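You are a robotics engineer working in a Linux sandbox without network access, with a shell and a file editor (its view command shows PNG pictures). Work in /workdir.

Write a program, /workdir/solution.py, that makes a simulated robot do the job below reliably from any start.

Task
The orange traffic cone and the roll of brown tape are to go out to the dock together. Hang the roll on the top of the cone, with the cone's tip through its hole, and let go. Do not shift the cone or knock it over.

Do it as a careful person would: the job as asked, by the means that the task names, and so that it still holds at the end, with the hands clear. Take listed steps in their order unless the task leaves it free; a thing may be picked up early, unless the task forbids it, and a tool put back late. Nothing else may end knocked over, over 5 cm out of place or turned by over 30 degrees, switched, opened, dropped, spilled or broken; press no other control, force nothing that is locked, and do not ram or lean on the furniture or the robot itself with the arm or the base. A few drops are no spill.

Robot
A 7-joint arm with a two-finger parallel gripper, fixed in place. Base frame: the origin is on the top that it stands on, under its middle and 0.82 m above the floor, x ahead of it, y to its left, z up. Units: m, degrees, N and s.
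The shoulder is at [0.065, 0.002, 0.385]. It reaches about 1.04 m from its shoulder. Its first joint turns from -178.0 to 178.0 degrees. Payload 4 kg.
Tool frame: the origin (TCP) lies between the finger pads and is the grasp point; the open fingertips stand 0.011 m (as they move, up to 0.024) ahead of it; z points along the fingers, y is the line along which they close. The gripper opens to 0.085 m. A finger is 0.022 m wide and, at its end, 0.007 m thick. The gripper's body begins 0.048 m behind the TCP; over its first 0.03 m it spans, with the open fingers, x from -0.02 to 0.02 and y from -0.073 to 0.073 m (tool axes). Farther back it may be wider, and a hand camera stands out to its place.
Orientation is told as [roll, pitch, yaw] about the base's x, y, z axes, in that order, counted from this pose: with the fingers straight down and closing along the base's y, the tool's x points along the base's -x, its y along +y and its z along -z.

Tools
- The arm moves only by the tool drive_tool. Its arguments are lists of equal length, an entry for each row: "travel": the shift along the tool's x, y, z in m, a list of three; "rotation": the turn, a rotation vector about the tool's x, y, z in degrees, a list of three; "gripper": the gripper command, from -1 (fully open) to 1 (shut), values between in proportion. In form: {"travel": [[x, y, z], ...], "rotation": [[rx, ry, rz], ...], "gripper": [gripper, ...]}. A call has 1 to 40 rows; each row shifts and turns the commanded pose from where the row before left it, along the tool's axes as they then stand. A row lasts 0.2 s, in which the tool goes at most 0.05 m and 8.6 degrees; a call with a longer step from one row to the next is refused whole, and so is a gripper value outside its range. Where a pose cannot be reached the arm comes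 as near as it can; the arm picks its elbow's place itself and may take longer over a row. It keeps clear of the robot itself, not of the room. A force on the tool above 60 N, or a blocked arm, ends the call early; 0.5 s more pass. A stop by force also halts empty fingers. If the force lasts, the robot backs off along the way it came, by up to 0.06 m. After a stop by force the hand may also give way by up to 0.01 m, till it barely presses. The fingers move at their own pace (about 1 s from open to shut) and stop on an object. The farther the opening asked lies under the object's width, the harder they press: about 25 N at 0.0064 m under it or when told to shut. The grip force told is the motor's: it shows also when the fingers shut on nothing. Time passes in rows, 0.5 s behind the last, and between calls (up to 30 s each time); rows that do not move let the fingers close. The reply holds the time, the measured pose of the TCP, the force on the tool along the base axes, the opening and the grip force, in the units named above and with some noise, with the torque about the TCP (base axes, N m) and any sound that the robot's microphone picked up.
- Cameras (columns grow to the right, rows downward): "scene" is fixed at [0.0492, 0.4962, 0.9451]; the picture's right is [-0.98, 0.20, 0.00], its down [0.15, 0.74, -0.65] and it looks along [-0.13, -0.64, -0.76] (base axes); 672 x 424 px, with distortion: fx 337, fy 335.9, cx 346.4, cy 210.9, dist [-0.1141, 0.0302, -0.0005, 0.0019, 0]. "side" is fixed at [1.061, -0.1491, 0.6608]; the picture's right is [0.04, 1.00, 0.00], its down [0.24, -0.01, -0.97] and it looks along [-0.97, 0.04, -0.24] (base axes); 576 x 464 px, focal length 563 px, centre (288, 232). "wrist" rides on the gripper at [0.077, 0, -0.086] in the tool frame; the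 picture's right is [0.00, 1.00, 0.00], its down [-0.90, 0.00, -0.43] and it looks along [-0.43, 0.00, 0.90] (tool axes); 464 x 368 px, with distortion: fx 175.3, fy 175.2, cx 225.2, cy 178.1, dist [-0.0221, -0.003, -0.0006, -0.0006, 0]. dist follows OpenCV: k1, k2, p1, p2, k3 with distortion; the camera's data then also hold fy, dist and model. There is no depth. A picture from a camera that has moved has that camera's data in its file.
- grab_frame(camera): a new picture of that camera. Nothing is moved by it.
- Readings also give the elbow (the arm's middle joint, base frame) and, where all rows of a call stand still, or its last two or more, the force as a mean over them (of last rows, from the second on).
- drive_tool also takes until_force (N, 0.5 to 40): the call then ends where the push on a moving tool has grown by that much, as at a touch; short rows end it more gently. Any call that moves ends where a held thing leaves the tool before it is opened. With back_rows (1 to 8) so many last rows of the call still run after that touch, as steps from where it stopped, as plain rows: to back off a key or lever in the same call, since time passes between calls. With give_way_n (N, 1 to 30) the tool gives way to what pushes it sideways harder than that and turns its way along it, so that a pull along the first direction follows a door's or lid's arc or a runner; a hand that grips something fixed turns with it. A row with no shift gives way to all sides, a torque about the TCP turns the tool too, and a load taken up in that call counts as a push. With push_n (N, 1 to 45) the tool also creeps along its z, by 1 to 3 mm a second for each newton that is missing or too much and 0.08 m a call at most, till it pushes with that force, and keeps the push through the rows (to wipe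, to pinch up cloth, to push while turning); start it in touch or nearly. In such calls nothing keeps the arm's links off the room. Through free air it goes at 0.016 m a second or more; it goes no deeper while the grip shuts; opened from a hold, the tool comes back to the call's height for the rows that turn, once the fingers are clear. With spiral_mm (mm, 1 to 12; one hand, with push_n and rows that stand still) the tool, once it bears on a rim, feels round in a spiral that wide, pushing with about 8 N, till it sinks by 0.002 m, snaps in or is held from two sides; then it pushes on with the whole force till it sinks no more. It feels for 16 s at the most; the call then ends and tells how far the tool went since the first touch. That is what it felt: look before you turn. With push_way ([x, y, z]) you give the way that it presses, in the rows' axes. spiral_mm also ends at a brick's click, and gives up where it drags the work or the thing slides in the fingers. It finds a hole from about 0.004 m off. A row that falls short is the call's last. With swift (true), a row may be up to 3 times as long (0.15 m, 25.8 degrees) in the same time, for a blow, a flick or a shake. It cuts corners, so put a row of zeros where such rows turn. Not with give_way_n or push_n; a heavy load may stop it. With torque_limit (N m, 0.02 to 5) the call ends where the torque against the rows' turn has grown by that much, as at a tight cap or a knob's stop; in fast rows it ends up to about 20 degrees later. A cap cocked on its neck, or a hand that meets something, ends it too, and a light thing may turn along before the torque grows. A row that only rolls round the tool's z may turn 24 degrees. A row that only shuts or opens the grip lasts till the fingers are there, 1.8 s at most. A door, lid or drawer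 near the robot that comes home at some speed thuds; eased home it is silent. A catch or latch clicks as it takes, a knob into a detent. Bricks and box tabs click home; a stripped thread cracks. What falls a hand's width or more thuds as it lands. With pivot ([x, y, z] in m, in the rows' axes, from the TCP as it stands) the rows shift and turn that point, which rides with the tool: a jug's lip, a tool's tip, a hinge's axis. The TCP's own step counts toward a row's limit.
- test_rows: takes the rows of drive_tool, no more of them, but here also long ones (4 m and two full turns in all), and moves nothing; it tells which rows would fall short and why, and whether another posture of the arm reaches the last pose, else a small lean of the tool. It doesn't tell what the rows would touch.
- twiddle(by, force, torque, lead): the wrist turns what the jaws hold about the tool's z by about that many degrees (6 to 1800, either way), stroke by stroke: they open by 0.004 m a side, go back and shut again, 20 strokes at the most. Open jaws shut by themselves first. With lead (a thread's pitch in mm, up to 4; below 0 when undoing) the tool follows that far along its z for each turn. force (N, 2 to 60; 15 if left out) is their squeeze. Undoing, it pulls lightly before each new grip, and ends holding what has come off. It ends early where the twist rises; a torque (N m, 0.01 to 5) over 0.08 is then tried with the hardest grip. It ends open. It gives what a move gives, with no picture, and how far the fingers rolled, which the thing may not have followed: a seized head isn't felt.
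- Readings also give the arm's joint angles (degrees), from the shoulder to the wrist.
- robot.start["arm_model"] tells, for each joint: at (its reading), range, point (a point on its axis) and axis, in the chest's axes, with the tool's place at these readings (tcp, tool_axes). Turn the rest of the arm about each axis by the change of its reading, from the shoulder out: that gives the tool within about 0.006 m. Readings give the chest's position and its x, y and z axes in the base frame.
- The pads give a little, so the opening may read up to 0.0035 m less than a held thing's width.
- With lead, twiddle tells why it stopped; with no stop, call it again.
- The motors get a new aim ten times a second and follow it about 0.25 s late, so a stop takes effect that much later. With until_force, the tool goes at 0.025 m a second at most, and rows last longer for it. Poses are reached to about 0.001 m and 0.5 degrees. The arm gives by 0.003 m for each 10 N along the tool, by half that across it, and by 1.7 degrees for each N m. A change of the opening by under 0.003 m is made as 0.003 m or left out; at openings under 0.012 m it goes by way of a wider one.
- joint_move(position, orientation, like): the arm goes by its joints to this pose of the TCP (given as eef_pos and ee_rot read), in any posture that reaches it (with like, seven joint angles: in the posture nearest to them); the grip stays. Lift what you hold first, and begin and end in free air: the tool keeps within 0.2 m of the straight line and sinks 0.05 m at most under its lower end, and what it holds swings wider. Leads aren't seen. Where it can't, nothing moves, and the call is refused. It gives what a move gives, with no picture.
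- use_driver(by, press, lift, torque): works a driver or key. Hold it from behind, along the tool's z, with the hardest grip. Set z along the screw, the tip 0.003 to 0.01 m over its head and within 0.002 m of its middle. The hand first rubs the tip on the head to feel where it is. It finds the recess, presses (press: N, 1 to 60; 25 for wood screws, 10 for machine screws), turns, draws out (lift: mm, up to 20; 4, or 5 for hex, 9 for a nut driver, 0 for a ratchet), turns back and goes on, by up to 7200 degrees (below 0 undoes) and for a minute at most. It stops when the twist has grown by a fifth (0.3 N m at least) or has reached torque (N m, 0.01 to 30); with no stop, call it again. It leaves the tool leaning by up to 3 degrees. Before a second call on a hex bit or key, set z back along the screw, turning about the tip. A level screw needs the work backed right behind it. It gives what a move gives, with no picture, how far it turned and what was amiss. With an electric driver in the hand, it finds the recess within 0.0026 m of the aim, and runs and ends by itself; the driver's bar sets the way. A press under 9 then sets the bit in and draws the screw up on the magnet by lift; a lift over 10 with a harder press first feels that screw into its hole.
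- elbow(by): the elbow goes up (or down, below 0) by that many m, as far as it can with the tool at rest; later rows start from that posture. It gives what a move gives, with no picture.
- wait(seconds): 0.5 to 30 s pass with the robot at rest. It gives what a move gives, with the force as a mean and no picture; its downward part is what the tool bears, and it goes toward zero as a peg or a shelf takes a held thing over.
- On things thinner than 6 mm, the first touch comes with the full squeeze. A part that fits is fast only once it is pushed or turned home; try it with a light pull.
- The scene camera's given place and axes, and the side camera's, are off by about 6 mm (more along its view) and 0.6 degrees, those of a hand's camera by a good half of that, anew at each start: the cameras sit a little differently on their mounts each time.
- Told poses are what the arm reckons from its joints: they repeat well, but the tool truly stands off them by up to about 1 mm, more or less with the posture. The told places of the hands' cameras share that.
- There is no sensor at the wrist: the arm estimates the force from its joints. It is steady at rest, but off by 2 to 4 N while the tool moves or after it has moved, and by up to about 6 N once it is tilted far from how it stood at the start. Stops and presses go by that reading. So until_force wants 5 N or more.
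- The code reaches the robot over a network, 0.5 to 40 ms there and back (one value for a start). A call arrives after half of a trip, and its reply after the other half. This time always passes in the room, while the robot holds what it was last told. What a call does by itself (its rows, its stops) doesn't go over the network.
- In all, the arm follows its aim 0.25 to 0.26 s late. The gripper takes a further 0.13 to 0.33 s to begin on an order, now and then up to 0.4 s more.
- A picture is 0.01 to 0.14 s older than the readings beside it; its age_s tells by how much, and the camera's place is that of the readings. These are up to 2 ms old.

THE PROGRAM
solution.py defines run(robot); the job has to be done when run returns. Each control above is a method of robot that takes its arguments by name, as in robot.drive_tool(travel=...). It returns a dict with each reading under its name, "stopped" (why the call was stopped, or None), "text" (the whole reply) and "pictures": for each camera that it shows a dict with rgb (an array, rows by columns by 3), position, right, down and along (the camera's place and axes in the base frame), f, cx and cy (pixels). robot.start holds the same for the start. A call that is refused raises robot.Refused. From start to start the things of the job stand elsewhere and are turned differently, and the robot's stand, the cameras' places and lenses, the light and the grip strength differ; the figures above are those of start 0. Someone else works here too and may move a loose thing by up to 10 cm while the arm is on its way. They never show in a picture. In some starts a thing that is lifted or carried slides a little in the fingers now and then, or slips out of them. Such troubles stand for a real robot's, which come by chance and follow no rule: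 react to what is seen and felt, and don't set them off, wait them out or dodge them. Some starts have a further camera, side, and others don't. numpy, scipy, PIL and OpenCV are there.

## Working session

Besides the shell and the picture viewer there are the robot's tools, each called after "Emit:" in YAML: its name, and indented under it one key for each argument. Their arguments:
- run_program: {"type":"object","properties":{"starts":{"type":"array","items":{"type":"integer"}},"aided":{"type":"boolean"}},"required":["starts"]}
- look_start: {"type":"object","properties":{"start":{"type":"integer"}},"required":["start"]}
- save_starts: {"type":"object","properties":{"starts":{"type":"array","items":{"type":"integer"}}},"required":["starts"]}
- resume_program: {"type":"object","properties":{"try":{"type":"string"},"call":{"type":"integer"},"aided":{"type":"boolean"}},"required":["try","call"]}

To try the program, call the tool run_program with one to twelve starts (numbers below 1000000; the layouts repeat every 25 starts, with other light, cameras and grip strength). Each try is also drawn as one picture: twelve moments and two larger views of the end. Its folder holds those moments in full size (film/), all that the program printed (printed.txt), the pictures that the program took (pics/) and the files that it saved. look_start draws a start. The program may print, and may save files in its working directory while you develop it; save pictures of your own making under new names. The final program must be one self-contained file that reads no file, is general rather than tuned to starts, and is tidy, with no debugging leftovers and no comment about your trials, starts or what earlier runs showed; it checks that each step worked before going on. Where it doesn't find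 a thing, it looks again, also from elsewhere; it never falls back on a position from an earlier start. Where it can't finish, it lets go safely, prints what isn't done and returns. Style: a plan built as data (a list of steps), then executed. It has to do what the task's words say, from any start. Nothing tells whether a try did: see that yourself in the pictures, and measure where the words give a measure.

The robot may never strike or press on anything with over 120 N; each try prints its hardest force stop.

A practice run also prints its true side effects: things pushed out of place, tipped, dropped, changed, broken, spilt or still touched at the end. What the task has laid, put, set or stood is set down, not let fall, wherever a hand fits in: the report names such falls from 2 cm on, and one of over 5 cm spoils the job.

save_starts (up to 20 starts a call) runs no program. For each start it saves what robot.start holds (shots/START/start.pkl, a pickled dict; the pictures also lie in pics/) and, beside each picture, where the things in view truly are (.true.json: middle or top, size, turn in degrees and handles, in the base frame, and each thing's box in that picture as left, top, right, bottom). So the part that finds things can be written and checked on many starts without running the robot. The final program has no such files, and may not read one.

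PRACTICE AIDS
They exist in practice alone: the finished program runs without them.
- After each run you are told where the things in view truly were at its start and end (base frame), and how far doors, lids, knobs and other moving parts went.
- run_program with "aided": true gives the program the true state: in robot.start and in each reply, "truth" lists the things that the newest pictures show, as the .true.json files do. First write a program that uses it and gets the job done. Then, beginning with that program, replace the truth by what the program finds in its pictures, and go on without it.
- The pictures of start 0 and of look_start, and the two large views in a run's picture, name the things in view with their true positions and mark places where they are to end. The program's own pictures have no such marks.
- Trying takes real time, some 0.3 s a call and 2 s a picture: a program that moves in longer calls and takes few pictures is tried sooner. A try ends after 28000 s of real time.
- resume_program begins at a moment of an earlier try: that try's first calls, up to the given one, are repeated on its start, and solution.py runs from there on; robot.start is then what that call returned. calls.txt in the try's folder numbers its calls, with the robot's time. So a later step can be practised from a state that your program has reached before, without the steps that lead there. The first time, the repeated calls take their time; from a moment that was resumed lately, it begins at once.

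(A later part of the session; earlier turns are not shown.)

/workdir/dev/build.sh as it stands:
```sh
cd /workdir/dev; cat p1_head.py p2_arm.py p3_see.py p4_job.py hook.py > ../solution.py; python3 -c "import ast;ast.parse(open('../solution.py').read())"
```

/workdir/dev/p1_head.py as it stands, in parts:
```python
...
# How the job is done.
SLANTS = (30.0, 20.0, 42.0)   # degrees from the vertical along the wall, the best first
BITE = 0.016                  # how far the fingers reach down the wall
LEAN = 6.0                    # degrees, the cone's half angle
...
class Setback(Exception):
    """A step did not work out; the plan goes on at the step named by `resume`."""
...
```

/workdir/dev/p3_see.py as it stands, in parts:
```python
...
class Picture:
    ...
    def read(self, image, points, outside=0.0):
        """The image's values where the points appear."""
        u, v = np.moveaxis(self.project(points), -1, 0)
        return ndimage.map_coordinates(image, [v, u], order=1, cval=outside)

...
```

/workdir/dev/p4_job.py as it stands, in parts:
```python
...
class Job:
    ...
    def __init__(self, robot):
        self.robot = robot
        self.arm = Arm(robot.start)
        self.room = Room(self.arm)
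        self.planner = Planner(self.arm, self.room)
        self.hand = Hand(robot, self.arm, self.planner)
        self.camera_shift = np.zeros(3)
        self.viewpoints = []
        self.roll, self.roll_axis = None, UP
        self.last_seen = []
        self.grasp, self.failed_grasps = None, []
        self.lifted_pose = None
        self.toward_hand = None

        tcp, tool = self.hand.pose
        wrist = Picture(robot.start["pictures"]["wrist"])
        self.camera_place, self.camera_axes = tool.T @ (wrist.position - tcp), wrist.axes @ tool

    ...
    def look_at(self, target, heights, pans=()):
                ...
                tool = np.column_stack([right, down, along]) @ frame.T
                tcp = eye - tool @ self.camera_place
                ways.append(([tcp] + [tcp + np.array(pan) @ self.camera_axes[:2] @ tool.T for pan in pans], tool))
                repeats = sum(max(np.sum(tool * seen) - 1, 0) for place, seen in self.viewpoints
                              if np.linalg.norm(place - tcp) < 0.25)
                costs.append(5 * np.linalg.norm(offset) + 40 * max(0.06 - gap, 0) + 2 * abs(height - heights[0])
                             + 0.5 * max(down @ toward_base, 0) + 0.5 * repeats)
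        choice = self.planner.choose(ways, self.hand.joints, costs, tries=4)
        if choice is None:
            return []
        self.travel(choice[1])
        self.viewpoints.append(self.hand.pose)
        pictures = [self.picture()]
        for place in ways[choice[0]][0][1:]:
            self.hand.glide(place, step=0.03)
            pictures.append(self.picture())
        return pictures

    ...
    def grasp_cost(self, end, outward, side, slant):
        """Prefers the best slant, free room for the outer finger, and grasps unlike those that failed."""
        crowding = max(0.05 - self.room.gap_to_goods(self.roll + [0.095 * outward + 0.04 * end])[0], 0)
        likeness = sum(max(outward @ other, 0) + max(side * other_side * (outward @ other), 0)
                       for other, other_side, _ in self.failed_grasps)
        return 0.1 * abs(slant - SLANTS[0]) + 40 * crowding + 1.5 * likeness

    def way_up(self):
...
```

```bash
cd /workdir/dev; cat p3_see.py
```

```text
# ---------------------------------------------------------------- seeing

def ramp(value, low, high):
    return np.clip((value - low) / (high - low), 0, 1)


def white_balanced(rgb):
    """Scales the channels so that the greyish pixels become grey."""
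    rgb = rgb.astype(np.float32)
    pixels = rgb[::3, ::3].reshape(-1, 3)
    pixels = pixels[(pixels.sum(1) > 90) & (pixels.max(1) < 245)]
    gains = np.ones(3, np.float32)
    for tolerance in (0.12, 0.07, 0.05):
        shares = pixels * gains / (pixels * gains).sum(1, keepdims=True)
        greyish = shares[np.ptp(shares, axis=1) < tolerance]
        if len(greyish) > 100:
            gains *= 1 / 3 / np.median(greyish, axis=0)
    return rgb * gains


class Picture:
    """A camera's picture with its geometry and colour maps."""

    def __init__(self, data, shift=0.0):
        self.position = np.array(data["position"], float) + shift
        self.axes = np.array([data["right"], data["down"], data["along"]], float)
        self.focal = np.array([data["f"], data.get("fy", data["f"])], float)
        self.centre = np.array([data["cx"], data["cy"]], float)
        self.dist = np.array(data.get("dist", np.zeros(5)), float)
        rgb = white_balanced(data["rgb"])
        self.grey = rgb.mean(-1)
        self.redness = rgb[..., 0] - rgb[..., 2]
        r, g, b = cv2.split(cv2.GaussianBlur(rgb, (0, 0), 1.0))
        warmth, hue = (r - b) / (r + g + b + 15), (g - b) / np.maximum(r - b, 1)
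        self.warm = ramp(warmth, 0.04, 0.10)
        self.brown = self.warm * ramp(hue, 0.26, 0.34) * ramp(hue, 0.64, 0.53)
        self.orange = ramp(warmth, 0.06, 0.16) * ramp(hue, 0.10, 0.22) * ramp(hue, 0.48, 0.39)
        self.near_brown = ndimage.maximum_filter(self.brown, 81)
        self.hidden = np.zeros(self.grey.shape, np.float32)

    def project(self, points):
        local = (points - self.position) @ self.axes.T
        x, y = np.moveaxis(np.clip(local[..., :2] / np.maximum(local[..., 2:], 1e-3), -2, 2), -1, 0)
        k1, k2, p1, p2, k3 = self.dist
        rr = np.minimum(x * x + y * y, 3.5)
        scale = 1 + rr * (k1 + rr * (k2 + rr * k3))
        bent = [x * scale + 2 * p1 * x * y + p2 * (rr + 2 * x * x), y * scale + p1 * (rr + 2 * y * y) + 2 * p2 * x * y]
        return np.where(local[..., 2:] > 1e-3, np.stack(bent, -1) * self.focal + self.centre, -1e3)

    def read(self, image, points, outside=0.0):
        """The image's values where the points appear."""
        u, v = np.moveaxis(self.project(points), -1, 0)
        return ndimage.map_coordinates(image, [v, u], order=1, cval=outside)

    def hide_fingers(self, tcp, tool, opening):
        """Marks the pixels that the hand's own fingers cover."""
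        tip, face = np.interp(opening, [0.02, 0.05, FULL_OPENING], [0.025, 0.022, 0.013]), opening / 2 - 0.002
        sections = [(0.013, face, face + 0.013, tip), (0.013, face, face + 0.018, tip - 0.037),
                    (0.018, face - 0.004, face + 0.036, tip - 0.05), (0.024, -0.002, 0.075, -0.075)]
        for side in (1, -1):
            for pair in zip(sections, sections[1:]):
                corners = [[sx * x, side * y, z] for x, y0, y1, z in pair for sx in (1, -1) for y in (y0, y1)]
                pixels = self.project(tcp + np.array(corners) @ tool.T).astype(np.int32)
                cv2.fillConvexPoly(self.hidden, cv2.convexHull(pixels), 1.0)
        self.hidden = cv2.dilate(self.hidden, np.ones((7, 7)))


class Relief:
    """The height at which each of a camera's lines of sight ends, from pictures taken a little apart.

    Lines of sight are told by where they meet the plane of the bench.
    """

    STEP = 0.004

    def __init__(self, pictures):
        self.eye = pictures[0].position
        self.bench = lattice(around(0.92, self.STEP), around(0.92, self.STEP), [0.0])[:, :, 0] + self.eye * [1, 1, 0]
        first, *others = [self.laid_flat(picture) for picture in pictures]
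        levels = self.eye[2] * (1 - 1 / np.arange(0.36, 3.6, 0.04))
        likeness = np.array([self.likeness(first, others, pictures[1:], level) for level in levels])
        best, peak = likeness.argmax(0), likeness.max(0)
        rival = np.where(np.abs(np.arange(len(levels))[:, None, None] - best) > 4, likeness, 0).max(0)
        steady = ndimage.maximum_filter(best, 3) - ndimage.minimum_filter(best, 3) <= 2
        patches, _ = ndimage.label((peak > 0.4) & (rival < peak - 0.12) & steady & (first[..., 1] > 0.5))
        matched = (patches > 0) & (np.bincount(patches.ravel())[patches] > 80)
        heights = np.where(matched, np.maximum(levels[best], 0), np.inf)
        bridged = ndimage.grey_opening(heights, 33)
        self.heights = np.where(matched | (first[..., 1] < 0.5), heights, bridged)

    def laid_flat(self, picture):
        """The picture's fine texture, and where it is valid, on the plane of the bench."""
        texture = cv2.GaussianBlur(np.log(picture.grey + 20), (0, 0), 0.9)
        texture -= cv2.GaussianBlur(texture, (0, 0), 2.5)
        texture /= np.sqrt(cv2.GaussianBlur(texture ** 2, (0, 0), 3) + 0.004 ** 2)
        return np.dstack([picture.read(texture, self.bench), picture.read(1 - picture.hidden, self.bench)])

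    def likeness(self, first, others, pictures, level):
        """How well the flat pictures agree if what they show lies at this level."""
        corner, agreement, power = self.bench[0, 0], 0.0, 0.0
        for other, picture in zip(others, pictures):
            near, far = 1 - level / self.eye[2], 1 / (1 - level / picture.position[2])
            shift = picture.position + (self.eye + (corner - self.eye) * near - picture.position) * far - corner
            moved = cv2.warpAffine(other, np.c_[np.eye(2) * near * far, shift[1::-1] / self.STEP], first.shape[:2],
                                   flags=cv2.INTER_LINEAR | cv2.WARP_INVERSE_MAP)
            valid = first[..., 1] * moved[..., 1]
            agreement += 2 * valid * first[..., 0] * moved[..., 0]
            power += valid * (first[..., 0] ** 2 + moved[..., 0] ** 2)
        return cv2.GaussianBlur(agreement, (0, 0), 6) / (cv2.GaussianBlur(power, (0, 0), 6) + 0.4)

    def in_sight(self, points):
        """Which points the camera saw through."""
        stretch = self.eye[2] / np.maximum(self.eye[2] - points[..., 2:], 1e-3)
        index = (self.eye + (points - self.eye) * stretch - self.bench[0, 0])[..., :2] / self.STEP
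        ends = ndimage.map_coordinates(ndimage.maximum_filter(self.heights, 7), np.moveaxis(index, -1, 0),
                                       order=0, cval=np.inf)
        return points[..., 2] > ends - 0.012

    def centres(self, half_height):
        """For the lines of sight: where the middle of a thing of that height would be."""
        tops, bench = self.heights[::2, ::2], self.bench[::2, ::2]
        raised = (tops > 2 * half_height + 0.03) & (tops < GOODS_HEIGHT)
        heights = np.where(raised, tops - half_height, half_height)
        return bench + (self.eye - bench) * heights[..., None] / self.eye[2]


def roll_scores(picture, centres, axis=UP):
    """For each centre: the share of a roll's outline that is brown inside and plain outside."""
    scores = np.zeros(len(centres))
    likely = picture.read(picture.near_brown, centres) > 0.5
    rays = centres[likely] - picture.position
    pixel = np.linalg.norm(rays, axis=1)[:, None, None] / picture.focal[0]
    outward = spokes(unit(rays), 20)
    along = (outward @ axis)[..., None]
    rim = (centres[likely, None] + ROLL_OUTER * unit(outward - along * axis)
           + ROLL_HEIGHT / 2 * np.clip(8 * along, -1, 1) * axis)
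    inside = picture.read(picture.brown, rim - (0.006 + 1.2 * pixel) * outward)
    outside = picture.read(picture.warm, rim + 0.008 * outward, outside=1.0)
    scores[likely] = (inside * (1 - outside)).mean(1)
    return scores


def cone_scores(picture, feet):
    """For each place on the bench: how well orange and white bands and plain flanks match."""
    scores = np.zeros(len(feet))
    likely = np.max([picture.read(picture.orange, feet + z * UP) for z in (0.12, 0.42)], axis=0) > 0.3
    feet = feet[likely]
    toward = unit((picture.position - feet) * [1, 1, 0])
    across = np.cross(UP, toward)

    def band(heights, angles, extra=0.0):
        values = [picture.read(picture.orange, feet + z * UP + (cone_radius(z) + extra)
                               * (np.cos(a) * toward + np.sin(a) * across))
                  for z in heights for a in np.radians(angles)]
        return np.mean(values, axis=0)

    front, flanks = (-55, 0, 55), (-90, 90)
    orange = np.mean([band(heights, front) for heights in ((0.07, 0.16), (0.26, 0.285), (0.36, 0.40, 0.445))], axis=0)
    white = band((0.195, 0.235, 0.31, 0.33), front)
    beside = band((0.10, 0.16, 0.27, 0.37, 0.44), flanks, extra=0.015)
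    scores[likely] = np.maximum(orange - white - beside, 0)
    return scores


def bench_places(height):
    return lattice(around(1.1, 0.007), around(1.1, 0.007), [height])[:, :, 0]


def best_places(score, pictures, grid, *arguments):
    """The places of the grid that match best over all pictures, as (score, place), the best first."""
    total = 0.0
    for picture in pictures:
        scores = score(picture, grid.reshape(-1, 3), *arguments).reshape(grid.shape[:2]) ** 2
        total = total + 0.5 * scores + 0.5 * ndimage.maximum_filter(scores, 5)
    total = ndimage.gaussian_filter(total, 0.7) * (np.linalg.norm(grid, axis=-1) < 1.1)
    peaks = (total == ndimage.maximum_filter(total, 15)) & (total > 0)
    return sorted(zip(np.sqrt(total[peaks]), grid[peaks]), key=lambda peak: -peak[0])[:4]


def strongest(response, offsets, span):
    """For each profile: the offset of the response's peak within the span, and its height."""
    within = np.abs(offsets) <= span
    peak = np.argmax(response[:, within], axis=1)
    height = response[:, within].max(1)
    return offsets[within][peak], np.where((peak > 0) & (peak < within.sum() - 1), height, 0)


def image_normals(picture, points, tangents):
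    along = unit(picture.project(points + 1e-3 * tangents) - picture.project(points) + 1e-9)
    return along[:, ::-1] * [1, -1]


def fit_roll(picture, centre, axis, tilt_doubt):
    """Fits the roll to its pale core and its outline.

    Returns its centre, its axis and the share of the visible core and outline that was found in place.
    """
    step, count = 0.0002, 90
    offsets = np.arange(-80, 81) * step
    axis = expected = axis * np.sign(axis @ (picture.position - centre))
    for span in (0.007, 0.004, 0.002, 0.002):
        outward = spokes(axis, count)
        wall_seen = np.sum(outward * (picture.position - centre), axis=1) > ROLL_OUTER
        core = CORE_RADIUS * outward + ROLL_HEIGHT / 2 * axis
        rim = ROLL_OUTER * outward + np.where(wall_seen, -1, 1)[:, None] * ROLL_HEIGHT / 2 * axis

        def profiles(image, ring):
            values = picture.read(image, centre + ring[:, None] + offsets[:, None] * outward[:, None])
            return ndimage.median_filter(values, (3, 1), mode="wrap")

        grey = ndimage.gaussian_filter1d(np.log(profiles(picture.grey, core) + 10), 5, axis=1)
        ridge = grey - (np.roll(grey, 20, 1) + np.roll(grey, -20, 1)) / 2
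        ridge *= profiles(picture.warm, core + 0.006 * outward)
        core_shift, core_strength = strongest(ridge, offsets, span)
        fall = -ndimage.gaussian_filter1d(profiles(picture.redness, rim), 5, axis=1, order=1)
        rim_shift, rim_strength = strongest(fall * profiles(picture.warm, rim - 0.004 * outward), offsets, span)

        model, both = np.r_[core, rim], np.r_[outward, outward]
        found = centre + model + np.r_[core_shift, rim_shift][:, None] * both
        usable = np.r_[core_strength > 0.08, rim_strength > max(0.3, 0.4 * np.percentile(rim_strength, 70))]
        visible = picture.read(picture.hidden, found, outside=1.0) < 0.5
        usable &= visible
        if usable[:count].mean() < 0.2:
            return centre, axis, 0.0
        weights = np.r_[np.ones(count), np.where(wall_seen, 0.4, 0.8)]
        pixels, normals = picture.project(found), image_normals(picture, found, np.cross(axis, both))
        pivots = np.array(cross_axes(axis))

        def misses(change):
            moved = centre + change[:3] + Rotation.from_rotvec(change[3:] @ pivots).apply(model)
            return np.sum((picture.project(moved) - pixels) * normals, axis=1)

        def residuals(change):
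            miss = misses(change)[usable]
            tilt = Rotation.from_rotvec(change[3:] @ pivots).apply(axis) - expected
            return np.r_[weights[usable] * miss / (0.25 + miss ** 2) ** 0.25, tilt / np.radians(tilt_doubt)]

        change = least_squares(residuals, np.zeros(5), x_scale=[1e-3] * 3 + [0.02] * 2).x
        in_place = (usable & (np.abs(misses(change)) < 0.9)).reshape(2, count).sum(1)
        share = np.sqrt(np.prod(in_place / np.maximum(visible.reshape(2, count).sum(1), count / 2)))
        centre, axis = centre + change[:3], Rotation.from_rotvec(change[3:] @ pivots).apply(axis)
    return centre, axis, share


def core_scores(picture, centres, axis):
    """For each centre: the share of a roll's near face that is brown round a paler core."""
    scores = np.zeros(len(centres))
    faces = centres + ROLL_HEIGHT / 2 * axis * np.sign(axis @ (picture.position - centres.mean(0)))
    likely = picture.read(picture.near_brown, faces) > 0.5
    core, tape = (faces[likely, None] + radius * spokes(axis, 20) for radius in (CORE_RADIUS, CORE_RADIUS + 0.006))
    paler = ramp(picture.read(picture.grey, core) / (picture.read(picture.grey, tape) + 10), 1.0, 1.3)
    scores[likely] = (paler * picture.read(picture.brown, tape)).mean(1)
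    return scores


def locate_roll(picture, centre, axis, reach):
    """The roll's centre and axis within reach of the given centre, or None; first tries the given axis."""
    frame = np.array([*cross_axes(axis), axis])
    sight = unit(picture.position - centre)
    any_axis = [other for other in tilted_axes(18) if abs(other @ sight) > 0.3]
    best = fit_roll(picture, centre, axis, tilt_doubt=4.0)
    for axes, step, depths, doubt in (([axis], 0.003, around(0.012, 0.004), 4.0),
                                      (any_axis, 0.005, around(0.036, 0.012), 15.0)):
        centres = centre + lattice(around(reach, step), around(reach, step), depths).reshape(-1, 3) @ frame
        outline, core = (np.array([score(picture, centres, other) for other in axes])
                         for score in (roll_scores, core_scores))
        fits = [fit_roll(picture, centres[scores[k].argmax()], axes[k], doubt)
                for scores in (outline + core, core) for k in np.argsort(-scores.max(1))[:4]]
        best = max([best] + fits, key=lambda fit: fit[2])
        locate_roll.last = best[2], len(axes)  # DEV
        if best[2] > 0.65:
            break
    return best[:2] if best[2] > 0.55 else None


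def cone_outline(picture, place, lowest):
    """Points along the outline of the cone above a height, as the picture's camera sees it."""
    bend = np.radians(np.linspace(0, 90, 10))
    heights = np.r_[lowest, CONE_HEIGHT - TIP_ROUNDING * (1 - np.sin(bend))]
    radii = np.r_[cone_radius(lowest), cone_radius(heights[1]) - TIP_ROUNDING * (1 - np.cos(bend))]
    surface = (radii[:, None, None] * spokes(UP, 120) + heights[:, None, None] * UP).reshape(-1, 3) + place
    local = (surface - picture.position) @ picture.axes.T
    flat = local[:, :2] / np.maximum(local[:, 2:], 1e-3)
    ring = cv2.convexHull((1e3 * flat).astype(np.float32), returnPoints=False)[:, 0]
    ring = np.r_[ring, ring[0]]
    run = np.r_[0, np.cumsum(np.linalg.norm(np.diff(flat[ring], axis=0), axis=1))]
    marks = np.linspace(0, run[-1], 140, endpoint=False)
    points = np.stack([np.interp(marks, run, column) for column in surface[ring].T], 1)
    tangents = unit(np.roll(points, -1, 0) - np.roll(points, 1, 0))
    outward = unit(np.cross(tangents, points - picture.position))
    outward *= np.sign(np.sum(outward * (points - place - (lowest + 0.03) * UP), axis=1))[:, None]
    upper = points[:, 2] > lowest + 0.005
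    return points[upper], tangents[upper], outward[upper]


def behind_roll(picture, points, roll):
    """Which points the roll covers in the picture."""
    centre, axis = roll
    rays = points - picture.position
    radii = []
    for face in (centre + ROLL_HEIGHT / 2 * axis, centre - ROLL_HEIGHT / 2 * axis):
        share = np.minimum((face - picture.position) @ axis / (rays @ axis), 1)
        offset = picture.position + share[:, None] * rays - face
        radii.append(np.linalg.norm(np.cross(offset, axis), axis=1))
    return (np.max(radii, axis=0) > ROLL_INNER - 0.001) & (np.min(radii, axis=0) < ROLL_OUTER + 0.002)


def fit_cone(picture, place, spans, roll=None):
    """Fits the cone's place to the outline of its top; returns it and the outline points that agree."""
    step = 0.0002
    offsets = np.arange(-110, 111) * step
    for span in spans:
        points, tangents, outward = cone_outline(picture, place, 0.355)
        across = points[:, None] + offsets[:, None] * outward[:, None]
        fall = -ndimage.gaussian_filter1d(picture.read(picture.redness, across), 5, axis=1, order=1)
        fall *= picture.read(picture.orange, across - 0.003 * outward[:, None])
        shift, strength = strongest(fall, offsets, span)
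        found = points + shift[:, None] * outward
        usable = (strength > max(0.8, 0.3 * strength.max()))
        usable &= picture.read(picture.hidden, found, outside=1.0) < 0.5
        if roll is not None:
            usable &= ~behind_roll(picture, found, roll)
        if usable.sum() < 10:
            return place, 0
        points, outward, shift = points[usable], outward[usable], shift[usable]

        def misses(change):
            return (outward[:, :2] @ change[:2] + change[2]) - 1e3 * shift

        def residuals(change):
            miss = misses(change)
            return np.r_[miss / (0.25 + miss ** 2) ** 0.25, change[:2] / 10, change[2] / 0.25]

        change = least_squares(residuals, np.zeros(3)).x
        place = place + 1e-3 * np.r_[change[:2], 0]
    fit_cone.last = change[2], np.median(np.abs(misses(change)))  # DEV
    return place, int(np.sum(np.abs(misses(change)) < 1.0))
```

```bash
cd /workdir/dev; python3 - <<'E'
import re
p='p1_head.py'; s=open(p).read()
s=s.replace('SLANTS = (30.0, 20.0, 42.0)   # degrees from the vertical along the wall, the best first','SLANTS = (12, 20, 30, 42)     # degrees from the vertical along the wall, the best first')
s=s.replace('BITE = 0.016 ','BITE = 0.019 ')
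open(p,'w').write(s)
p='p4_job.py'; s=open(p).read()
s=s.replace("        self.grasp, self.failed_grasps = None, []\n","        self.grasp, self.failed_grasps, self.unfit_holds = None, [], []\n")
s=s.replace("        return 0.1 * abs(slant - SLANTS[0]) + 40 * crowding + 1.5 * likeness\n","        return 0.1 * (slant - SLANTS[0]) + 40 * crowding + 1.5 * likeness + 5 * self.unfit_holds.count((side, slant))\n")
s=s.replace("""        if choice is None:
            raise Setback("the cone's tip is out of reach""","""        if choice is None:
            self.unfit_holds.append(tuple(self.grasp[1:]))
            raise Setback("the cone's tip is out of reach""")
open(p,'w').write(s)
E
sh build.sh; cat hook_bite.py
```

```text
# ---- grip comparison (practice only)
def _run(robot):
    global BITE
    job = Job(robot); job.note = lambda *a, **k: None
    job.find_cone(); lost = True; n = 0; fails = 0
    while n < 12 and fails < 6:
        BITE = _BITES[n % len(_BITES)]
        try:
            if lost: job.find_roll()
            lost = True
            job.reach_over_roll(); job.straddle_wall(); job.grip_wall()
        except (Setback, robot.Refused) as e:
            print('   setback', e); fails += 1; continue
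        n += 1
        def inhand():
            robot.grab_frame(camera='wrist'); tcp, tool = job.hand.pose
            return tool.T @ (np.array(robot.T['tape roll']['centre']) - tcp), np.array(robot.T['tape roll']['centre']), robot.T['tape roll']['tilt']
        a = inhand(); tcp, tool = job.hand.pose
        job.hand.glide(tcp + 0.007 * UP, step=0.012); job.hand.glide(tcp + 0.1 * UP, step=0.012)
        z = job.hand.pose[0][2] - tcp[2]
        if job.hand.opening > 0.009: job.hand.reading = robot.wait(seconds=1.0)
        b = inhand(); held = job.hand.opening > 0.009
        print('CYCLE bite %.0f' % (1e3 * BITE), 'held' if held else 'LOST at %.0f' % (1e3 * z), 'slide', (1e3 * tool @ (b[0] - a[0])).round() if held else (1e3 * (b[1] - a[1])).round(), 'tilt', b[2], 'toolx', tool[:2, 0].round(1), 'grip', job.hand.reading['gripper_force'])
        if held:
            job.hand.glide(tcp + 0.02 * UP); job.hand.glide(tcp, step=0.005, until_force=7); job.hand.set_opening(APPROACH_OPENING); job.hand.glide(tcp + HOVER * UP); lost = False
        else: job.last_seen = [job.hand.pose[0]]
        job.room.load = None
```

Emit:
run_program:
  starts: [42,43,44,45,46,47,48,49,50,51]
  aided: true

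```text
start 42: the program ran to its end; ended at 71 s after 55 calls; force stops 0; side effects: none; picture: runs/019_start42/film.png
truly, at the start (base frame, m): tape roll middle [0.845, 0.083, 0.024], turned 34.0 degrees; traffic cone middle [0.388, 0.018, 0.23], turned -20.0 degrees
truly, at the end (base frame, m): tape roll middle [0.388, 0.015, 0.431], turned 86.0 degrees; traffic cone middle [0.388, 0.018, 0.23], turned -20.0 degrees
   13 survey 1.6231 [0.8439 0.0846 0.024 ] [0. 0. 1.] true [0.845 0.083 0.024] 0
   13 grasp [-0.5506 -0.8348  0.    ] 1 30 [ 0.0534 24.4441  2.8347] [ 34.6026  71.5952  59.728   61.3348 -47.0511  45.943  -21.9246] 
straddle its wall: the roll has moved
   21 grasp [-0.3158 -0.9488  0.    ] 1 42 [ 0.0538 24.8025  3.946 ] [ 33.9116  73.6886  56.8902  63.8676 -60.3157  27.6582   1.8995] 
   33 place [ 0.342  -0.9397  0.    ] [ 0.0732 26.3227  0.3333] [ 28.2676 -21.337   44.758  100.9401 -20.4812  69.5681  51.3276] 
Done: the roll hangs on the cone.

start 43: the program ran to its end; ended at 56 s after 46 calls; force stops 0; side effects: none; picture: runs/019_start43/film.png
truly, at the start (base frame, m): tape roll middle [0.753, 0.252, 0.024], turned 116.0 degrees; traffic cone middle [0.431, 0.052, 0.23], turned -149.0 degrees
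truly, at the end (base frame, m): tape roll middle [0.43, 0.05, 0.43], turned 121.0 degrees; traffic cone middle [0.431, 0.052, 0.23], turned -149.0 degrees
   13 survey 1.5337 [0.7487 0.26   0.024 ] [0. 0. 1.] true [0.753 0.252 0.024] 0
   13 grasp [ 0.2009 -0.9796  0.    ] 1 20 [ 0.0426 26.6604  2.7071] [ 27.1778  58.037   20.1646  65.3208 -22.7787  39.9495   7.5709] 
   26 place [ 0.1736 -0.9848  0.    ] [ 0.0697 26.273   0.2119] [ 13.6206  -2.305   23.2572  80.3105 -11.194   86.1706  23.5352] 
Done: the roll hangs on the cone.

start 44: the program ran to its end; ended at 136 s after 97 calls; force stops 0; side effects: none; picture: runs/019_start44/film.png
truly, at the start (base frame, m): tape roll middle [0.658, 0.049, 0.024], turned 147.0 degrees; traffic cone middle [0.321, 0.105, 0.23], turned 13.0 degrees
truly, at the end (base frame, m): tape roll middle [0.321, 0.102, 0.43], turned -83.0 degrees; traffic cone middle [0.321, 0.105, 0.23], turned 13.0 degrees
   14 survey 1.5672 [0.6514 0.0484 0.024 ] [0. 0. 1.] true [0.658 0.049 0.024] 0
   14 grasp [-0.9982  0.0594  0.    ] -1 12 [ 0.0645 36.5628  0.2378] [ -1.9202  47.4376  -0.1285  85.1255 -16.0345  48.2275  99.1645] 
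lift the roll: the roll slipped out of the fingers
   38 survey 1.5788 [0.6587 0.0481 0.024 ] [0. 0. 1.] true [0.658 0.05  0.024] 0
   38 grasp [-0.9796 -0.2009  0.    ] 1 12 [ 0.0645 34.9045  0.5392] [ -11.6575   56.9212  -43.4585   81.809    54.0733   64.8579 -125.376 ] 
   51 roll share 0.68/1 w 0.0213 [0.6548 0.0532 0.1175] tilt 1 ERR [-1.2  0.2  0.5] true tilt 0
   51 place [-0. -1.  0.] [ 0.0671 14.1282  0.5956] [ 20.6463 -13.9427   8.4419  86.9951  -1.3805  94.4454 -12.4445] 
   OFF 52 [ -2.  39. -28.  76.  39.  78. -94.] [-5.3, 45.5, -33.6, 79.0, 44.7, 72.4, -106.3] from [-11.9, 57.1, -44.8, 82.2, 54.9, 65.5, -126.1]
carry the roll to the cone: the roll slipped out of the fingers
   62 survey 1.5307 [0.6374 0.0062 0.024 ] [0. 0. 1.] true [0.638 0.004 0.024] 0
   62 grasp [-0.9488  0.3158  0.    ] 1 12 [ 0.0632 23.5328  0.1612] [ -11.1653   56.1907  -38.3381   79.2169   45.3232   67.4416 -147.0836] 
   75 place [-0.1736 -0.9848  0.    ] [ 0.0614 15.31    0.4162] [ 29.9873 -15.8843  11.6059  89.5251   2.7281  93.4172 -25.2608] 
Done: the roll hangs on the cone.

start 45: the program ran to its end; ended at 68 s after 52 calls; force stops 0; side effects: none; picture: runs/019_start45/film.png
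truly, at the start (base frame, m): tape roll middle [0.71, 0.174, 0.024], turned -126.0 degrees; traffic cone middle [0.299, 0.098, 0.23], turned 13.0 degrees
truly, at the end (base frame, m): tape roll middle [0.297, 0.1, 0.43], turned -153.0 degrees; traffic cone middle [0.299, 0.098, 0.23], turned 13.0 degrees
   14 survey 1.5759 [0.7121 0.1754 0.024 ] [0. 0. 1.] true [0.71  0.174 0.024] 0
   14 grasp [-0.9488  0.3158  0.    ] -1 20 [ 0.0551 31.2915  1.7689] [-15.2298  63.8239 -51.2176  74.5834  37.0185  48.2953  38.3241] 
   29 place [-0.766   0.6428  0.    ] [ 0.0613 16.2523  0.3207] [ 14.6077 -25.983   -5.8954  96.7174  -6.0543  87.9376  23.1182] 
Done: the roll hangs on the cone.

start 46: the program ran to its end; ended at 59 s after 49 calls; force stops 0; side effects: none; picture: runs/019_start46/film.png
truly, at the start (base frame, m): tape roll middle [0.686, 0.205, 0.024], turned -11.0 degrees; traffic cone middle [0.408, 0.058, 0.23], turned -12.0 degrees
truly, at the end (base frame, m): tape roll middle [0.406, 0.059, 0.429], turned -27.0 degrees; traffic cone middle [0.408, 0.058, 0.23], turned -12.0 degrees
   14 survey 1.5844 [0.6899 0.2039 0.024 ] [0. 0. 1.] true [0.686 0.205 0.024] 0
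   14 grasp [-0.9982  0.0594  0.    ] -1 12 [ 0.0627 30.1994  0.115 ] [ 35.0098  59.8341  46.2701  72.4001 -56.1753  68.1058 105.8687] 
   27 place [-0.9848  0.1736  0.    ] [ 0.0777 16.6153  0.2434] [31.5725 -6.796  24.4644 82.3049 -6.0789 95.751  73.0305] 
   32 roll share 0.69/1 w 0.0211 [0.4087 0.0584 0.5486] tilt 9 ERR [-0.3 -2.6  0.6] true tilt 7
Done: the roll hangs on the cone.

start 47: the program ran to its end; ended at 132 s after 97 calls; force stops 0; side effects: none; picture: runs/019_start47/film.png
truly, at the start (base frame, m): tape roll middle [0.636, 0.06, 0.024], turned 82.0 degrees; traffic cone middle [0.338, 0.04, 0.23], turned -46.0 degrees
truly, at the end (base frame, m): tape roll middle [0.336, 0.042, 0.43], turned 172.0 degrees; traffic cone middle [0.338, 0.04, 0.23], turned -46.0 degrees
   13 survey 1.5812 [0.6376 0.0572 0.024 ] [0. 0. 1.] true [0.636 0.06  0.024] 0
   13 grasp [-0.6638  0.7479  0.    ] 1 12 [ 0.0637 25.3533  0.8828] [  41.9303   75.9821   80.7732   68.3756  -62.5577   91.6467 -113.686 ] 
   ! 26 drive_tool 35.5 [0.6063, 0.0944, 0.1556] 0.0 heard: thud
lift the roll: the roll slipped out of the fingers
   37 survey 1.6313 [0.6327 0.0274 0.024 ] [0. 0. 1.] true [0.633 0.03  0.024] 0
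   37 grasp [-0.7479 -0.6638  0.    ] 1 12 [ 0.0586 42.4342  0.4513] [ 41.6822  60.2578  66.5846  96.8737 -58.9873  54.358   -6.5666] 
   50 roll share 0.63/49 w 0.022 [0.632  0.0261 0.1256] tilt 1 ERR [ 1.  -1.9  0.6] true tilt 0
   50 place [-0.342  -0.9397  0.    ] [ 0.0694 14.8614  0.335 ] [ 14.165  -14.9458  14.7031  88.6021   1.4163  93.56   -15.9089] 
   OFF 51 [ 35.  41.  55.  83. -36.  68.  -9.] [36.7, 46.9, 57.8, 88.2, -43.2, 61.4, -8.7] from [40.8, 58.9, 64.4, 96.5, -56.7, 53.1, -7.8]
carry the roll to the cone: the roll slipped out of the fingers
   62 survey 1.5967 [0.6301 0.079  0.024 ] [0. 0. 1.] true [0.626 0.072 0.024] 0
   62 grasp [ 0.5506  0.8348 -0.    ] -1 12 [ 0.0628 34.9226  0.2833] [ 42.5661  58.6394  52.6271  81.8451 -45.2068  52.3813 -16.8739] 
   75 place [-0.866  0.5    0.   ] [ 0.0706 15.1316  0.3233] [ 20.8117 -17.1269   7.6161  90.2667  -0.4461  94.5798  41.6718] 
Done: the roll hangs on the cone.

start 48: the program ran to its end; ended at 110 s after 80 calls; force stops 0; side effects: none; picture: runs/019_start48/film.png
truly, at the start (base frame, m): tape roll middle [0.782, 0.216, 0.024], turned -130.0 degrees; traffic cone middle [0.333, 0.019, 0.23], turned 113.0 degrees
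truly, at the end (base frame, m): tape roll middle [0.331, 0.02, 0.43], turned -68.0 degrees; traffic cone middle [0.333, 0.019, 0.23], turned 113.0 degrees
   13 survey 1.5787 [0.7851 0.2152 0.024 ] [0. 0. 1.] true [0.782 0.216 0.024] 0
   13 grasp [-0.3158 -0.9488  0.    ] 1 12 [ 0.0149 17.0631  4.726 ] [ 23.4925  65.1348  21.0874  46.1262 -14.1435  60.7292 -28.4702] 
straddle its wall: the hand met something on its way down
   20 grasp [-0.8348  0.5506  0.    ] -1 12 [ 0.0114 17.2791  6.2954] [ 24.6181  65.6688  27.4189  46.5582 -36.5951  65.298   56.3158] 
reach over the roll: the roll lies otherwise than planned for
reach over the roll: no clear way to the roll is known
   36 survey 1.5822 [0.8666 0.179  0.024 ] [0. 0. 1.] true [0.864 0.185 0.024] 0
reach over the roll: no clear way to the roll is known
   45 survey 1.6029 [0.8643 0.1792 0.024 ] [0. 0. 1.] true [0.864 0.185 0.024] 0
   45 grasp [-0.2009  0.9796  0.    ] -1 30 [ 0.0531 19.6701  4.5388] [ 35.3254  73.307   57.2693  51.8284 -68.4171  48.788   24.9956] 
   59 place [-0.9397  0.342   0.    ] [ 0.0784 17.4388  0.3576] [ 24.627  -26.5174  28.1476  98.3893 -12.4547  87.4365  61.8804] 
Done: the roll hangs on the cone.

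start 49: the program ran to its end; ended at 63 s after 48 calls; force stops 0; side effects: none; picture: runs/019_start49/film.png
truly, at the start (base frame, m): tape roll middle [0.741, 0.131, 0.024], turned -69.0 degrees; traffic cone middle [0.281, 0.093, 0.23], turned 99.0 degrees
truly, at the end (base frame, m): tape roll middle [0.282, 0.091, 0.43], turned -62.0 degrees; traffic cone middle [0.281, 0.093, 0.23], turned 99.0 degrees
   14 survey 1.573 [0.7392 0.1354 0.024 ] [0. 0. 1.] true [0.741 0.131 0.024] 0
   14 grasp [ 0.2009 -0.9796  0.    ] 1 20 [ 0.0567 30.7937  1.7281] [-14.8075  62.1248 -45.9421  73.5873  57.077   45.0329 -31.3404] 
   28 place [ 0.1736 -0.9848  0.    ] [ 0.0701 15.0714  0.3441] [ 11.581  -22.4412   6.8742  94.5458  -4.4399  89.2395   7.9152] 
Done: the roll hangs on the cone.

start 50: the program ran to its end; ended at 129 s after 75 calls; force stops 0; side effects: none; picture: runs/019_start50/film.png
truly, at the start (base frame, m): tape roll middle [0.036, 0.255, 0.024], turned 81.0 degrees; traffic cone middle [0.131, -0.396, 0.23], turned 1.0 degrees
truly, at the end (base frame, m): tape roll middle [0.128, -0.397, 0.43], turned 178.0 degrees; traffic cone middle [0.131, -0.396, 0.23], turned 1.0 degrees
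   17 survey 1.4646 [0.0403 0.2534 0.024 ] [0. 0. 1.] true [0.036 0.255 0.024] 0
   17 grasp [ 0.9796  0.2009 -0.    ] -1 12 [ 0.0151 16.8545  4.8033] [ 47.7993  47.2298 -59.4329 126.5851  51.7251  53.6374 138.0806] 
   22 roll share 0.65/44 w 0.0485 [0.0394 0.2624 0.0208] tilt 2 ERR [ 3.4  7.4 -3.2] true tilt 0
   24 roll share 0.46/49 w 0.0485 NONE ERR [0.036 0.255 0.024] true tilt 0
straddle its wall: the roll is not where it was
   37 survey 1.4572 [0.0346 0.2452 0.024 ] [0. 0. 1.] true [0.036 0.255 0.024] 0
   37 grasp [-0.4476  0.8942  0.    ] 1 12 [ 0.0195 14.4719  4.4615] [ 48.3326  44.5603 -56.5709 128.7548  44.7497  36.2413  70.0362] 
   42 roll share 0.66/44 w 0.0485 [0.0429 0.2524 0.0236] tilt 2 ERR [ 6.9 -2.6 -0.4] true tilt 0
   44 roll share 0.67/1 w 0.0485 [0.0423 0.2527 0.0242] tilt 1 ERR [ 6.3 -2.3  0.2] true tilt 0
   46 roll share 0.65/49 w 0.0485 [0.0422 0.2527 0.0247] tilt 1 ERR [ 6.2 -2.3  0.7] true tilt 0
   52 place [-0.866 -0.5    0.   ] [ 0.0699 15.7975  0.4978] [-82.1961  14.4682  20.2727  60.3211 -17.1854 101.2025  41.1579] 
Done: the roll hangs on the cone.

start 51: the program ran to its end; ended at 67 s after 55 calls; force stops 0; side effects: none; picture: runs/019_start51/film.png
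truly, at the start (base frame, m): tape roll middle [0.705, 0.32, 0.024], turned 87.0 degrees; traffic cone middle [0.353, -0.006, 0.23], turned -177.0 degrees
truly, at the end (base frame, m): tape roll middle [0.353, -0.008, 0.428], turned 71.0 degrees; traffic cone middle [0.353, -0.006, 0.23], turned -176.0 degrees
   14 survey 1.5936 [0.7153 0.3218 0.024 ] [0. 0. 1.] true [0.705 0.32  0.024] 0
   14 grasp [-0.0594 -0.9982  0.    ] 1 12 [ 0.0511 21.7766  1.3683] [ 28.2801  60.2565   7.0666  55.5533  -0.4681  53.8044 -28.5267] 
straddle its wall: the roll has moved
   21 grasp [ 0.2009 -0.9796  0.    ] 1 20 [ 0.0398 16.9446  3.0554] [ 25.7886  65.4306   7.3682  45.8892  -3.3209  49.2603 -10.5773] 
   34 place [-0.1736 -0.9848  0.    ] [ 0.0778 20.2397  0.2752] [ 12.619  -18.3041  21.5467  91.7725   0.1149  85.9646   4.6999] 
Done: the roll hangs on the cone.
```

```bash
cd /workdir/runs; cat 019_start48/notes.txt | cut -c1-220; sed -n 1,30p 019_start48/calls.txt | cut -c1-200; ls 019_start48/pics; echo; cat 019_start50/notes.txt | cut -c1-220; ls 019_start50/pics
```

```text
   3 0s coarse cone 1.411 [0.343 0.007 0.   ] 
   6 0s coarse roll 1.4991 [0.784 0.217 0.024] 
   13 11s survey 1.5787 [0.7851 0.2152 0.024 ] [0. 0. 1.] true [0.782 0.216 0.024] 0
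   13 11s grasp [-0.3158 -0.9488  0.    ] 1 12 [ 0.0149 17.0631  4.726 ] [ 23.4925  65.1348  21.0874  46.1262 -14.1435  60.7292 -28.4702] 
   18 22s roll share 0.98/1 w 0.0483 [0.784  0.2133 0.0201] tilt 2 ERR [ 2.  -2.7 -3.9] true tilt 0
   20 27s grasp [-0.8348  0.5506  0.    ] -1 12 [ 0.0114 17.2791  6.2954] [ 24.6181  65.6688  27.4189  46.5582 -36.5951  65.298   56.3158] 
   24 35s roll share 0.98/1 w 0.0483 [0.8688 0.185  0.0243] tilt 1 ERR [4.8 0.  0.3] true tilt 0
   28 38s coarse roll 1.4803 [0.875 0.189 0.024] 
   36 50s survey 1.5822 [0.8666 0.179  0.024 ] [0. 0. 1.] true [0.864 0.185 0.024] 0
   39 50s coarse roll 1.5516 [0.875 0.182 0.024] 
   45 59s survey 1.6029 [0.8643 0.1792 0.024 ] [0. 0. 1.] true [0.864 0.185 0.024] 0
   45 59s grasp [-0.2009  0.9796  0.    ] -1 30 [ 0.0531 19.6701  4.5388] [ 35.3254  73.307   57.2693  51.8284 -68.4171  48.788   24.9956] 
   50 70s roll share 0.97/1 w 0.0483 [0.8676 0.1836 0.0243] tilt 0 ERR [ 3.6 -1.4  0.3] true tilt 0
   52 74s roll share 0.93/1 w 0.0483 [0.8673 0.1825 0.025 ] tilt 0 ERR [ 3.3 -2.5  1. ] true tilt 0
   54 77s roll share 0.78/1 w 0.0483 [0.867  0.1833 0.0251] tilt 1 ERR [ 3.  -1.7  1.1] true tilt 0
   59 85s roll share 0.90/1 w 0.0231 [0.8696 0.1812 0.1223] tilt 2 ERR [ 3.6 -2.8 -0.7] true tilt 1
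   59 85s place [-0.9397  0.342   0.    ] [ 0.0784 17.4388  0.3576] [ 24.627  -26.5174  28.1476  98.3893 -12.4547  87.4365  61.8804] 
   65 94s roll share 0.87/1 w 0.0218 [0.3398 0.0099 0.5488] tilt 7 ERR [ 2.8 -0.1 -0.2] true tilt 7
   65 94s cone [0.343 0.007 0.   ] [ 0.407 -0.013  0.   ] [0.336 0.02  0.   ] 35 [-0.0804  0.163 ] ERR [3. 1.]
   67 98s lowered 0.502 [-0.0005 -0.0004 -0.0003] [-1.4  0.  -1.5] None 
   68 98s roll share 0.86/1 w 0.0218 [0.3322 0.0206 0.5019] tilt 6 ERR [ 3.2  0.6 -0.1] true tilt 6
   68 98s cone [0.336 0.02  0.   ] 53 [-0.1777  0.2145] ERR [3. 1.]
   70 101s lowered 0.47 [-0.0001 -0.0003 -0.0003] [-0.1 -2.3 -1.7] None 
   71 101s roll share 0.87/1 w 0.0218 [0.3332 0.0222 0.4675] tilt 6 ERR [ 3.2  0.2 -0.5] true tilt 6
   71 101s cone [0.3352 0.0193 0.    ] 48 [-0.1664  0.1807] ERR [2.2 0.3]
   74 104s lowered 0.4424 [ 0.0001  0.0003 -0.0002] [-0.1 -0.2 -0.1] None roll-cone [-4.  2.] z 0.443 tilt 6 cone [0.333 0.019] 0
   76 106s open [-1.5  0.7  1.2] 0.0258 roll-cone [-2.  1.] z 0.43 tilt 5 cone [0.333 0.019] 0
   79 109s roll share 0.86/1 w 0.0258 [0.3344 0.0212 0.4296] tilt 3 ERR [ 3.4  1.2 -0.4] true tilt 5
1 0.1 s grab_frame
2 0.2 s grab_frame
3 0.2 s grab_frame
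4 0.5 s grab_frame
5 0.5 s grab_frame
6 0.5 s grab_frame
7 4.9 s joint_move
8 8.3 s joint_move
9 8.3 s grab_frame
10 9.6 s drive_tool
11 9.6 s grab_frame
12 11.0 s drive_tool
13 11.0 s grab_frame
14 15.0 s drive_tool
15 18.7 s joint_move
16 20.2 s joint_move
17 21.5 s joint_move
18 21.6 s grab_frame
19 26.0 s drive_tool
20 27.3 s drive_tool
21 28.9 s drive_tool
22 32.1 s joint_move
23 35.1 s joint_move
24 35.2 s grab_frame
25 38.2 s drive_tool
26 38.2 s grab_frame
27 38.3 s grab_frame
28 38.4 s grab_frame
29 41.0 s joint_move
30 44.4 s joint_move
000_scene.json
000_scene.png
000_side.json
000_side.png
000_wrist.json
000_wrist.png
001_scene.json
001_scene.png
002_wrist.json
002_wrist.png
003_side.json
003_side.png
004_scene.json
004_scene.png
005_wrist.json
005_wrist.png
006_side.json
006_side.png
010_wrist.json
010_wrist.png
012_wrist.json
012_wrist.png
014_wrist.json
014_wrist.png
021_wrist.json
021_wrist.png
029_wrist.json
029_wrist.png
032_scene.json
032_scene.png
033_wrist.json
033_wrist.png
034_side.json
034_side.png
039_wrist.json
039_wrist.png
041_wrist.json
041_wrist.png
044_wrist.json
044_wrist.png
045_scene.json
045_scene.png
046_wrist.json
046_wrist.png
047_side.json
047_side.png
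049_wrist.json
049_wrist.png
052_wrist.json
052_wrist.png
054_wrist.json
054_wrist.png
061_wrist.json
061_wrist.png
064_wrist.json
064_wrist.png
066_wrist.json
066_wrist.png
072_wrist.json
072_wrist.png
080_wrist.json
080_wrist.png
083_wrist.json
083_wrist.png
087_wrist.json
087_wrist.png
091_wrist.json
091_wrist.png
093_wrist.json
093_wrist.png
096_wrist.json
096_wrist.png

   3 0s coarse cone 1.4276 [ 0.126 -0.413  0.   ] 
   6 0s coarse roll 1.301 [0.035 0.245 0.024] 
   17 22s survey 1.4646 [0.0403 0.2534 0.024 ] [0. 0. 1.] true [0.036 0.255 0.024] 0
   17 22s grasp [ 0.9796  0.2009 -0.    ] -1 12 [ 0.0151 16.8545  4.8033] [ 47.7993  47.2298 -59.4329 126.5851  51.7251  53.6374 138.0806] 
   22 32s roll share 0.65/44 w 0.0485 [0.0394 0.2624 0.0208] tilt 2 ERR [ 3.4  7.4 -3.2] true tilt 0
   24 45s roll share 0.46/49 w 0.0485 NONE ERR [0.036 0.255 0.024] true tilt 0
   29 55s coarse roll 1.2254 [0.035 0.252 0.024] 
   37 67s survey 1.4572 [0.0346 0.2452 0.024 ] [0. 0. 1.] true [0.036 0.255 0.024] 0
   37 67s grasp [-0.4476  0.8942  0.    ] 1 12 [ 0.0195 14.4719  4.4615] [ 48.3326  44.5603 -56.5709 128.7548  44.7497  36.2413  70.0362] 
   42 77s roll share 0.66/44 w 0.0485 [0.0429 0.2524 0.0236] tilt 2 ERR [ 6.9 -2.6 -0.4] true tilt 0
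   44 90s roll share 0.67/1 w 0.0485 [0.0423 0.2527 0.0242] tilt 1 ERR [ 6.3 -2.3  0.2] true tilt 0
   46 92s roll share 0.65/49 w 0.0485 [0.0422 0.2527 0.0247] tilt 1 ERR [ 6.2 -2.3  0.7] true tilt 0
   52 100s roll share 0.73/1 w 0.0221 [0.0428 0.284  0.1238] tilt 1 ERR [ 4.8 -3.  -0.2] true tilt 0
   52 100s place [-0.866 -0.5    0.   ] [ 0.0699 15.7975  0.4978] [-82.1961  14.4682  20.2727  60.3211 -17.1854 101.2025  41.1579] 
   60 114s roll share 0.73/1 w 0.0221 [ 0.1229 -0.4128  0.5498] tilt 6 ERR [ 1.9  7.2 -0.2] true tilt 6
   60 114s cone [ 0.126 -0.413  0.   ] [ 0.134 -0.389  0.   ] [ 0.1319 -0.3891  0.    ] 40 [-0.0939  0.1059] ERR [0.9 6.9]
   62 117s lowered 0.502 [ 0.0001 -0.0003 -0.0001] [-1.3 -0.7  0. ] None 
   63 117s roll share 0.77/1 w 0.0221 [ 0.1285 -0.3916  0.5022] tilt 6 ERR [1.5 7.4 0.2] true tilt 6
   63 117s cone [ 0.132  -0.3895  0.    ] 38 [-0.0802  0.1052] ERR [1.  6.5]
   65 121s lowered 0.47 [ 0.0002 -0.0001 -0.0005] [-1.5 -0.4  2.2] None 
   66 121s roll share 0.75/1 w 0.0221 [ 0.1293 -0.3912  0.469 ] tilt 6 ERR [ 2.3  7.8 -0. ] true tilt 6
   66 121s cone [ 0.1316 -0.3895  0.    ] 37 [-0.1358  0.2582] ERR [0.6 6.5]
   69 123s lowered 0.4466 [ 0.0001 -0.0002  0.0003] [0.3 0.2 1.5] None roll-cone [-4. -3.] z 0.447 tilt 6 cone [ 0.131 -0.396] 0
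   71 125s open [-0.3 -0.9  2.5] 0.0261 roll-cone [-3. -1.] z 0.43 tilt 6 cone [ 0.131 -0.396] 0
   74 128s roll share 0.78/1 w 0.0261 [ 0.1294 -0.3896  0.43  ] tilt 4 ERR [1.4 7.4 0. ] true tilt 6
000_scene.json
000_scene.png
000_side.json
000_side.png
000_wrist.json
000_wrist.png
001_scene.json
001_scene.png
002_wrist.json
002_wrist.png
003_side.json
003_side.png
004_scene.json
004_scene.png
005_wrist.json
005_wrist.png
006_side.json
006_side.png
016_wrist.json
016_wrist.png
018_wrist.json
018_wrist.png
020_wrist.json
020_wrist.png
027_wrist.json
027_wrist.png
030_wrist.json
030_wrist.png
034_scene.json
034_scene.png
035_wrist.json
035_wrist.png
036_side.json
036_side.png
041_wrist.json
041_wrist.png
043_wrist.json
043_wrist.png
046_wrist.json
046_wrist.png
052_wrist.json
052_wrist.png
055_wrist.json
055_wrist.png
057_wrist.json
057_wrist.png
064_wrist.json
064_wrist.png
074_wrist.json
074_wrist.png
078_wrist.json
078_wrist.png
081_wrist.json
081_wrist.png
084_wrist.json
084_wrist.png
087_wrist.json
087_wrist.png
090_wrist.json
090_wrist.png
```

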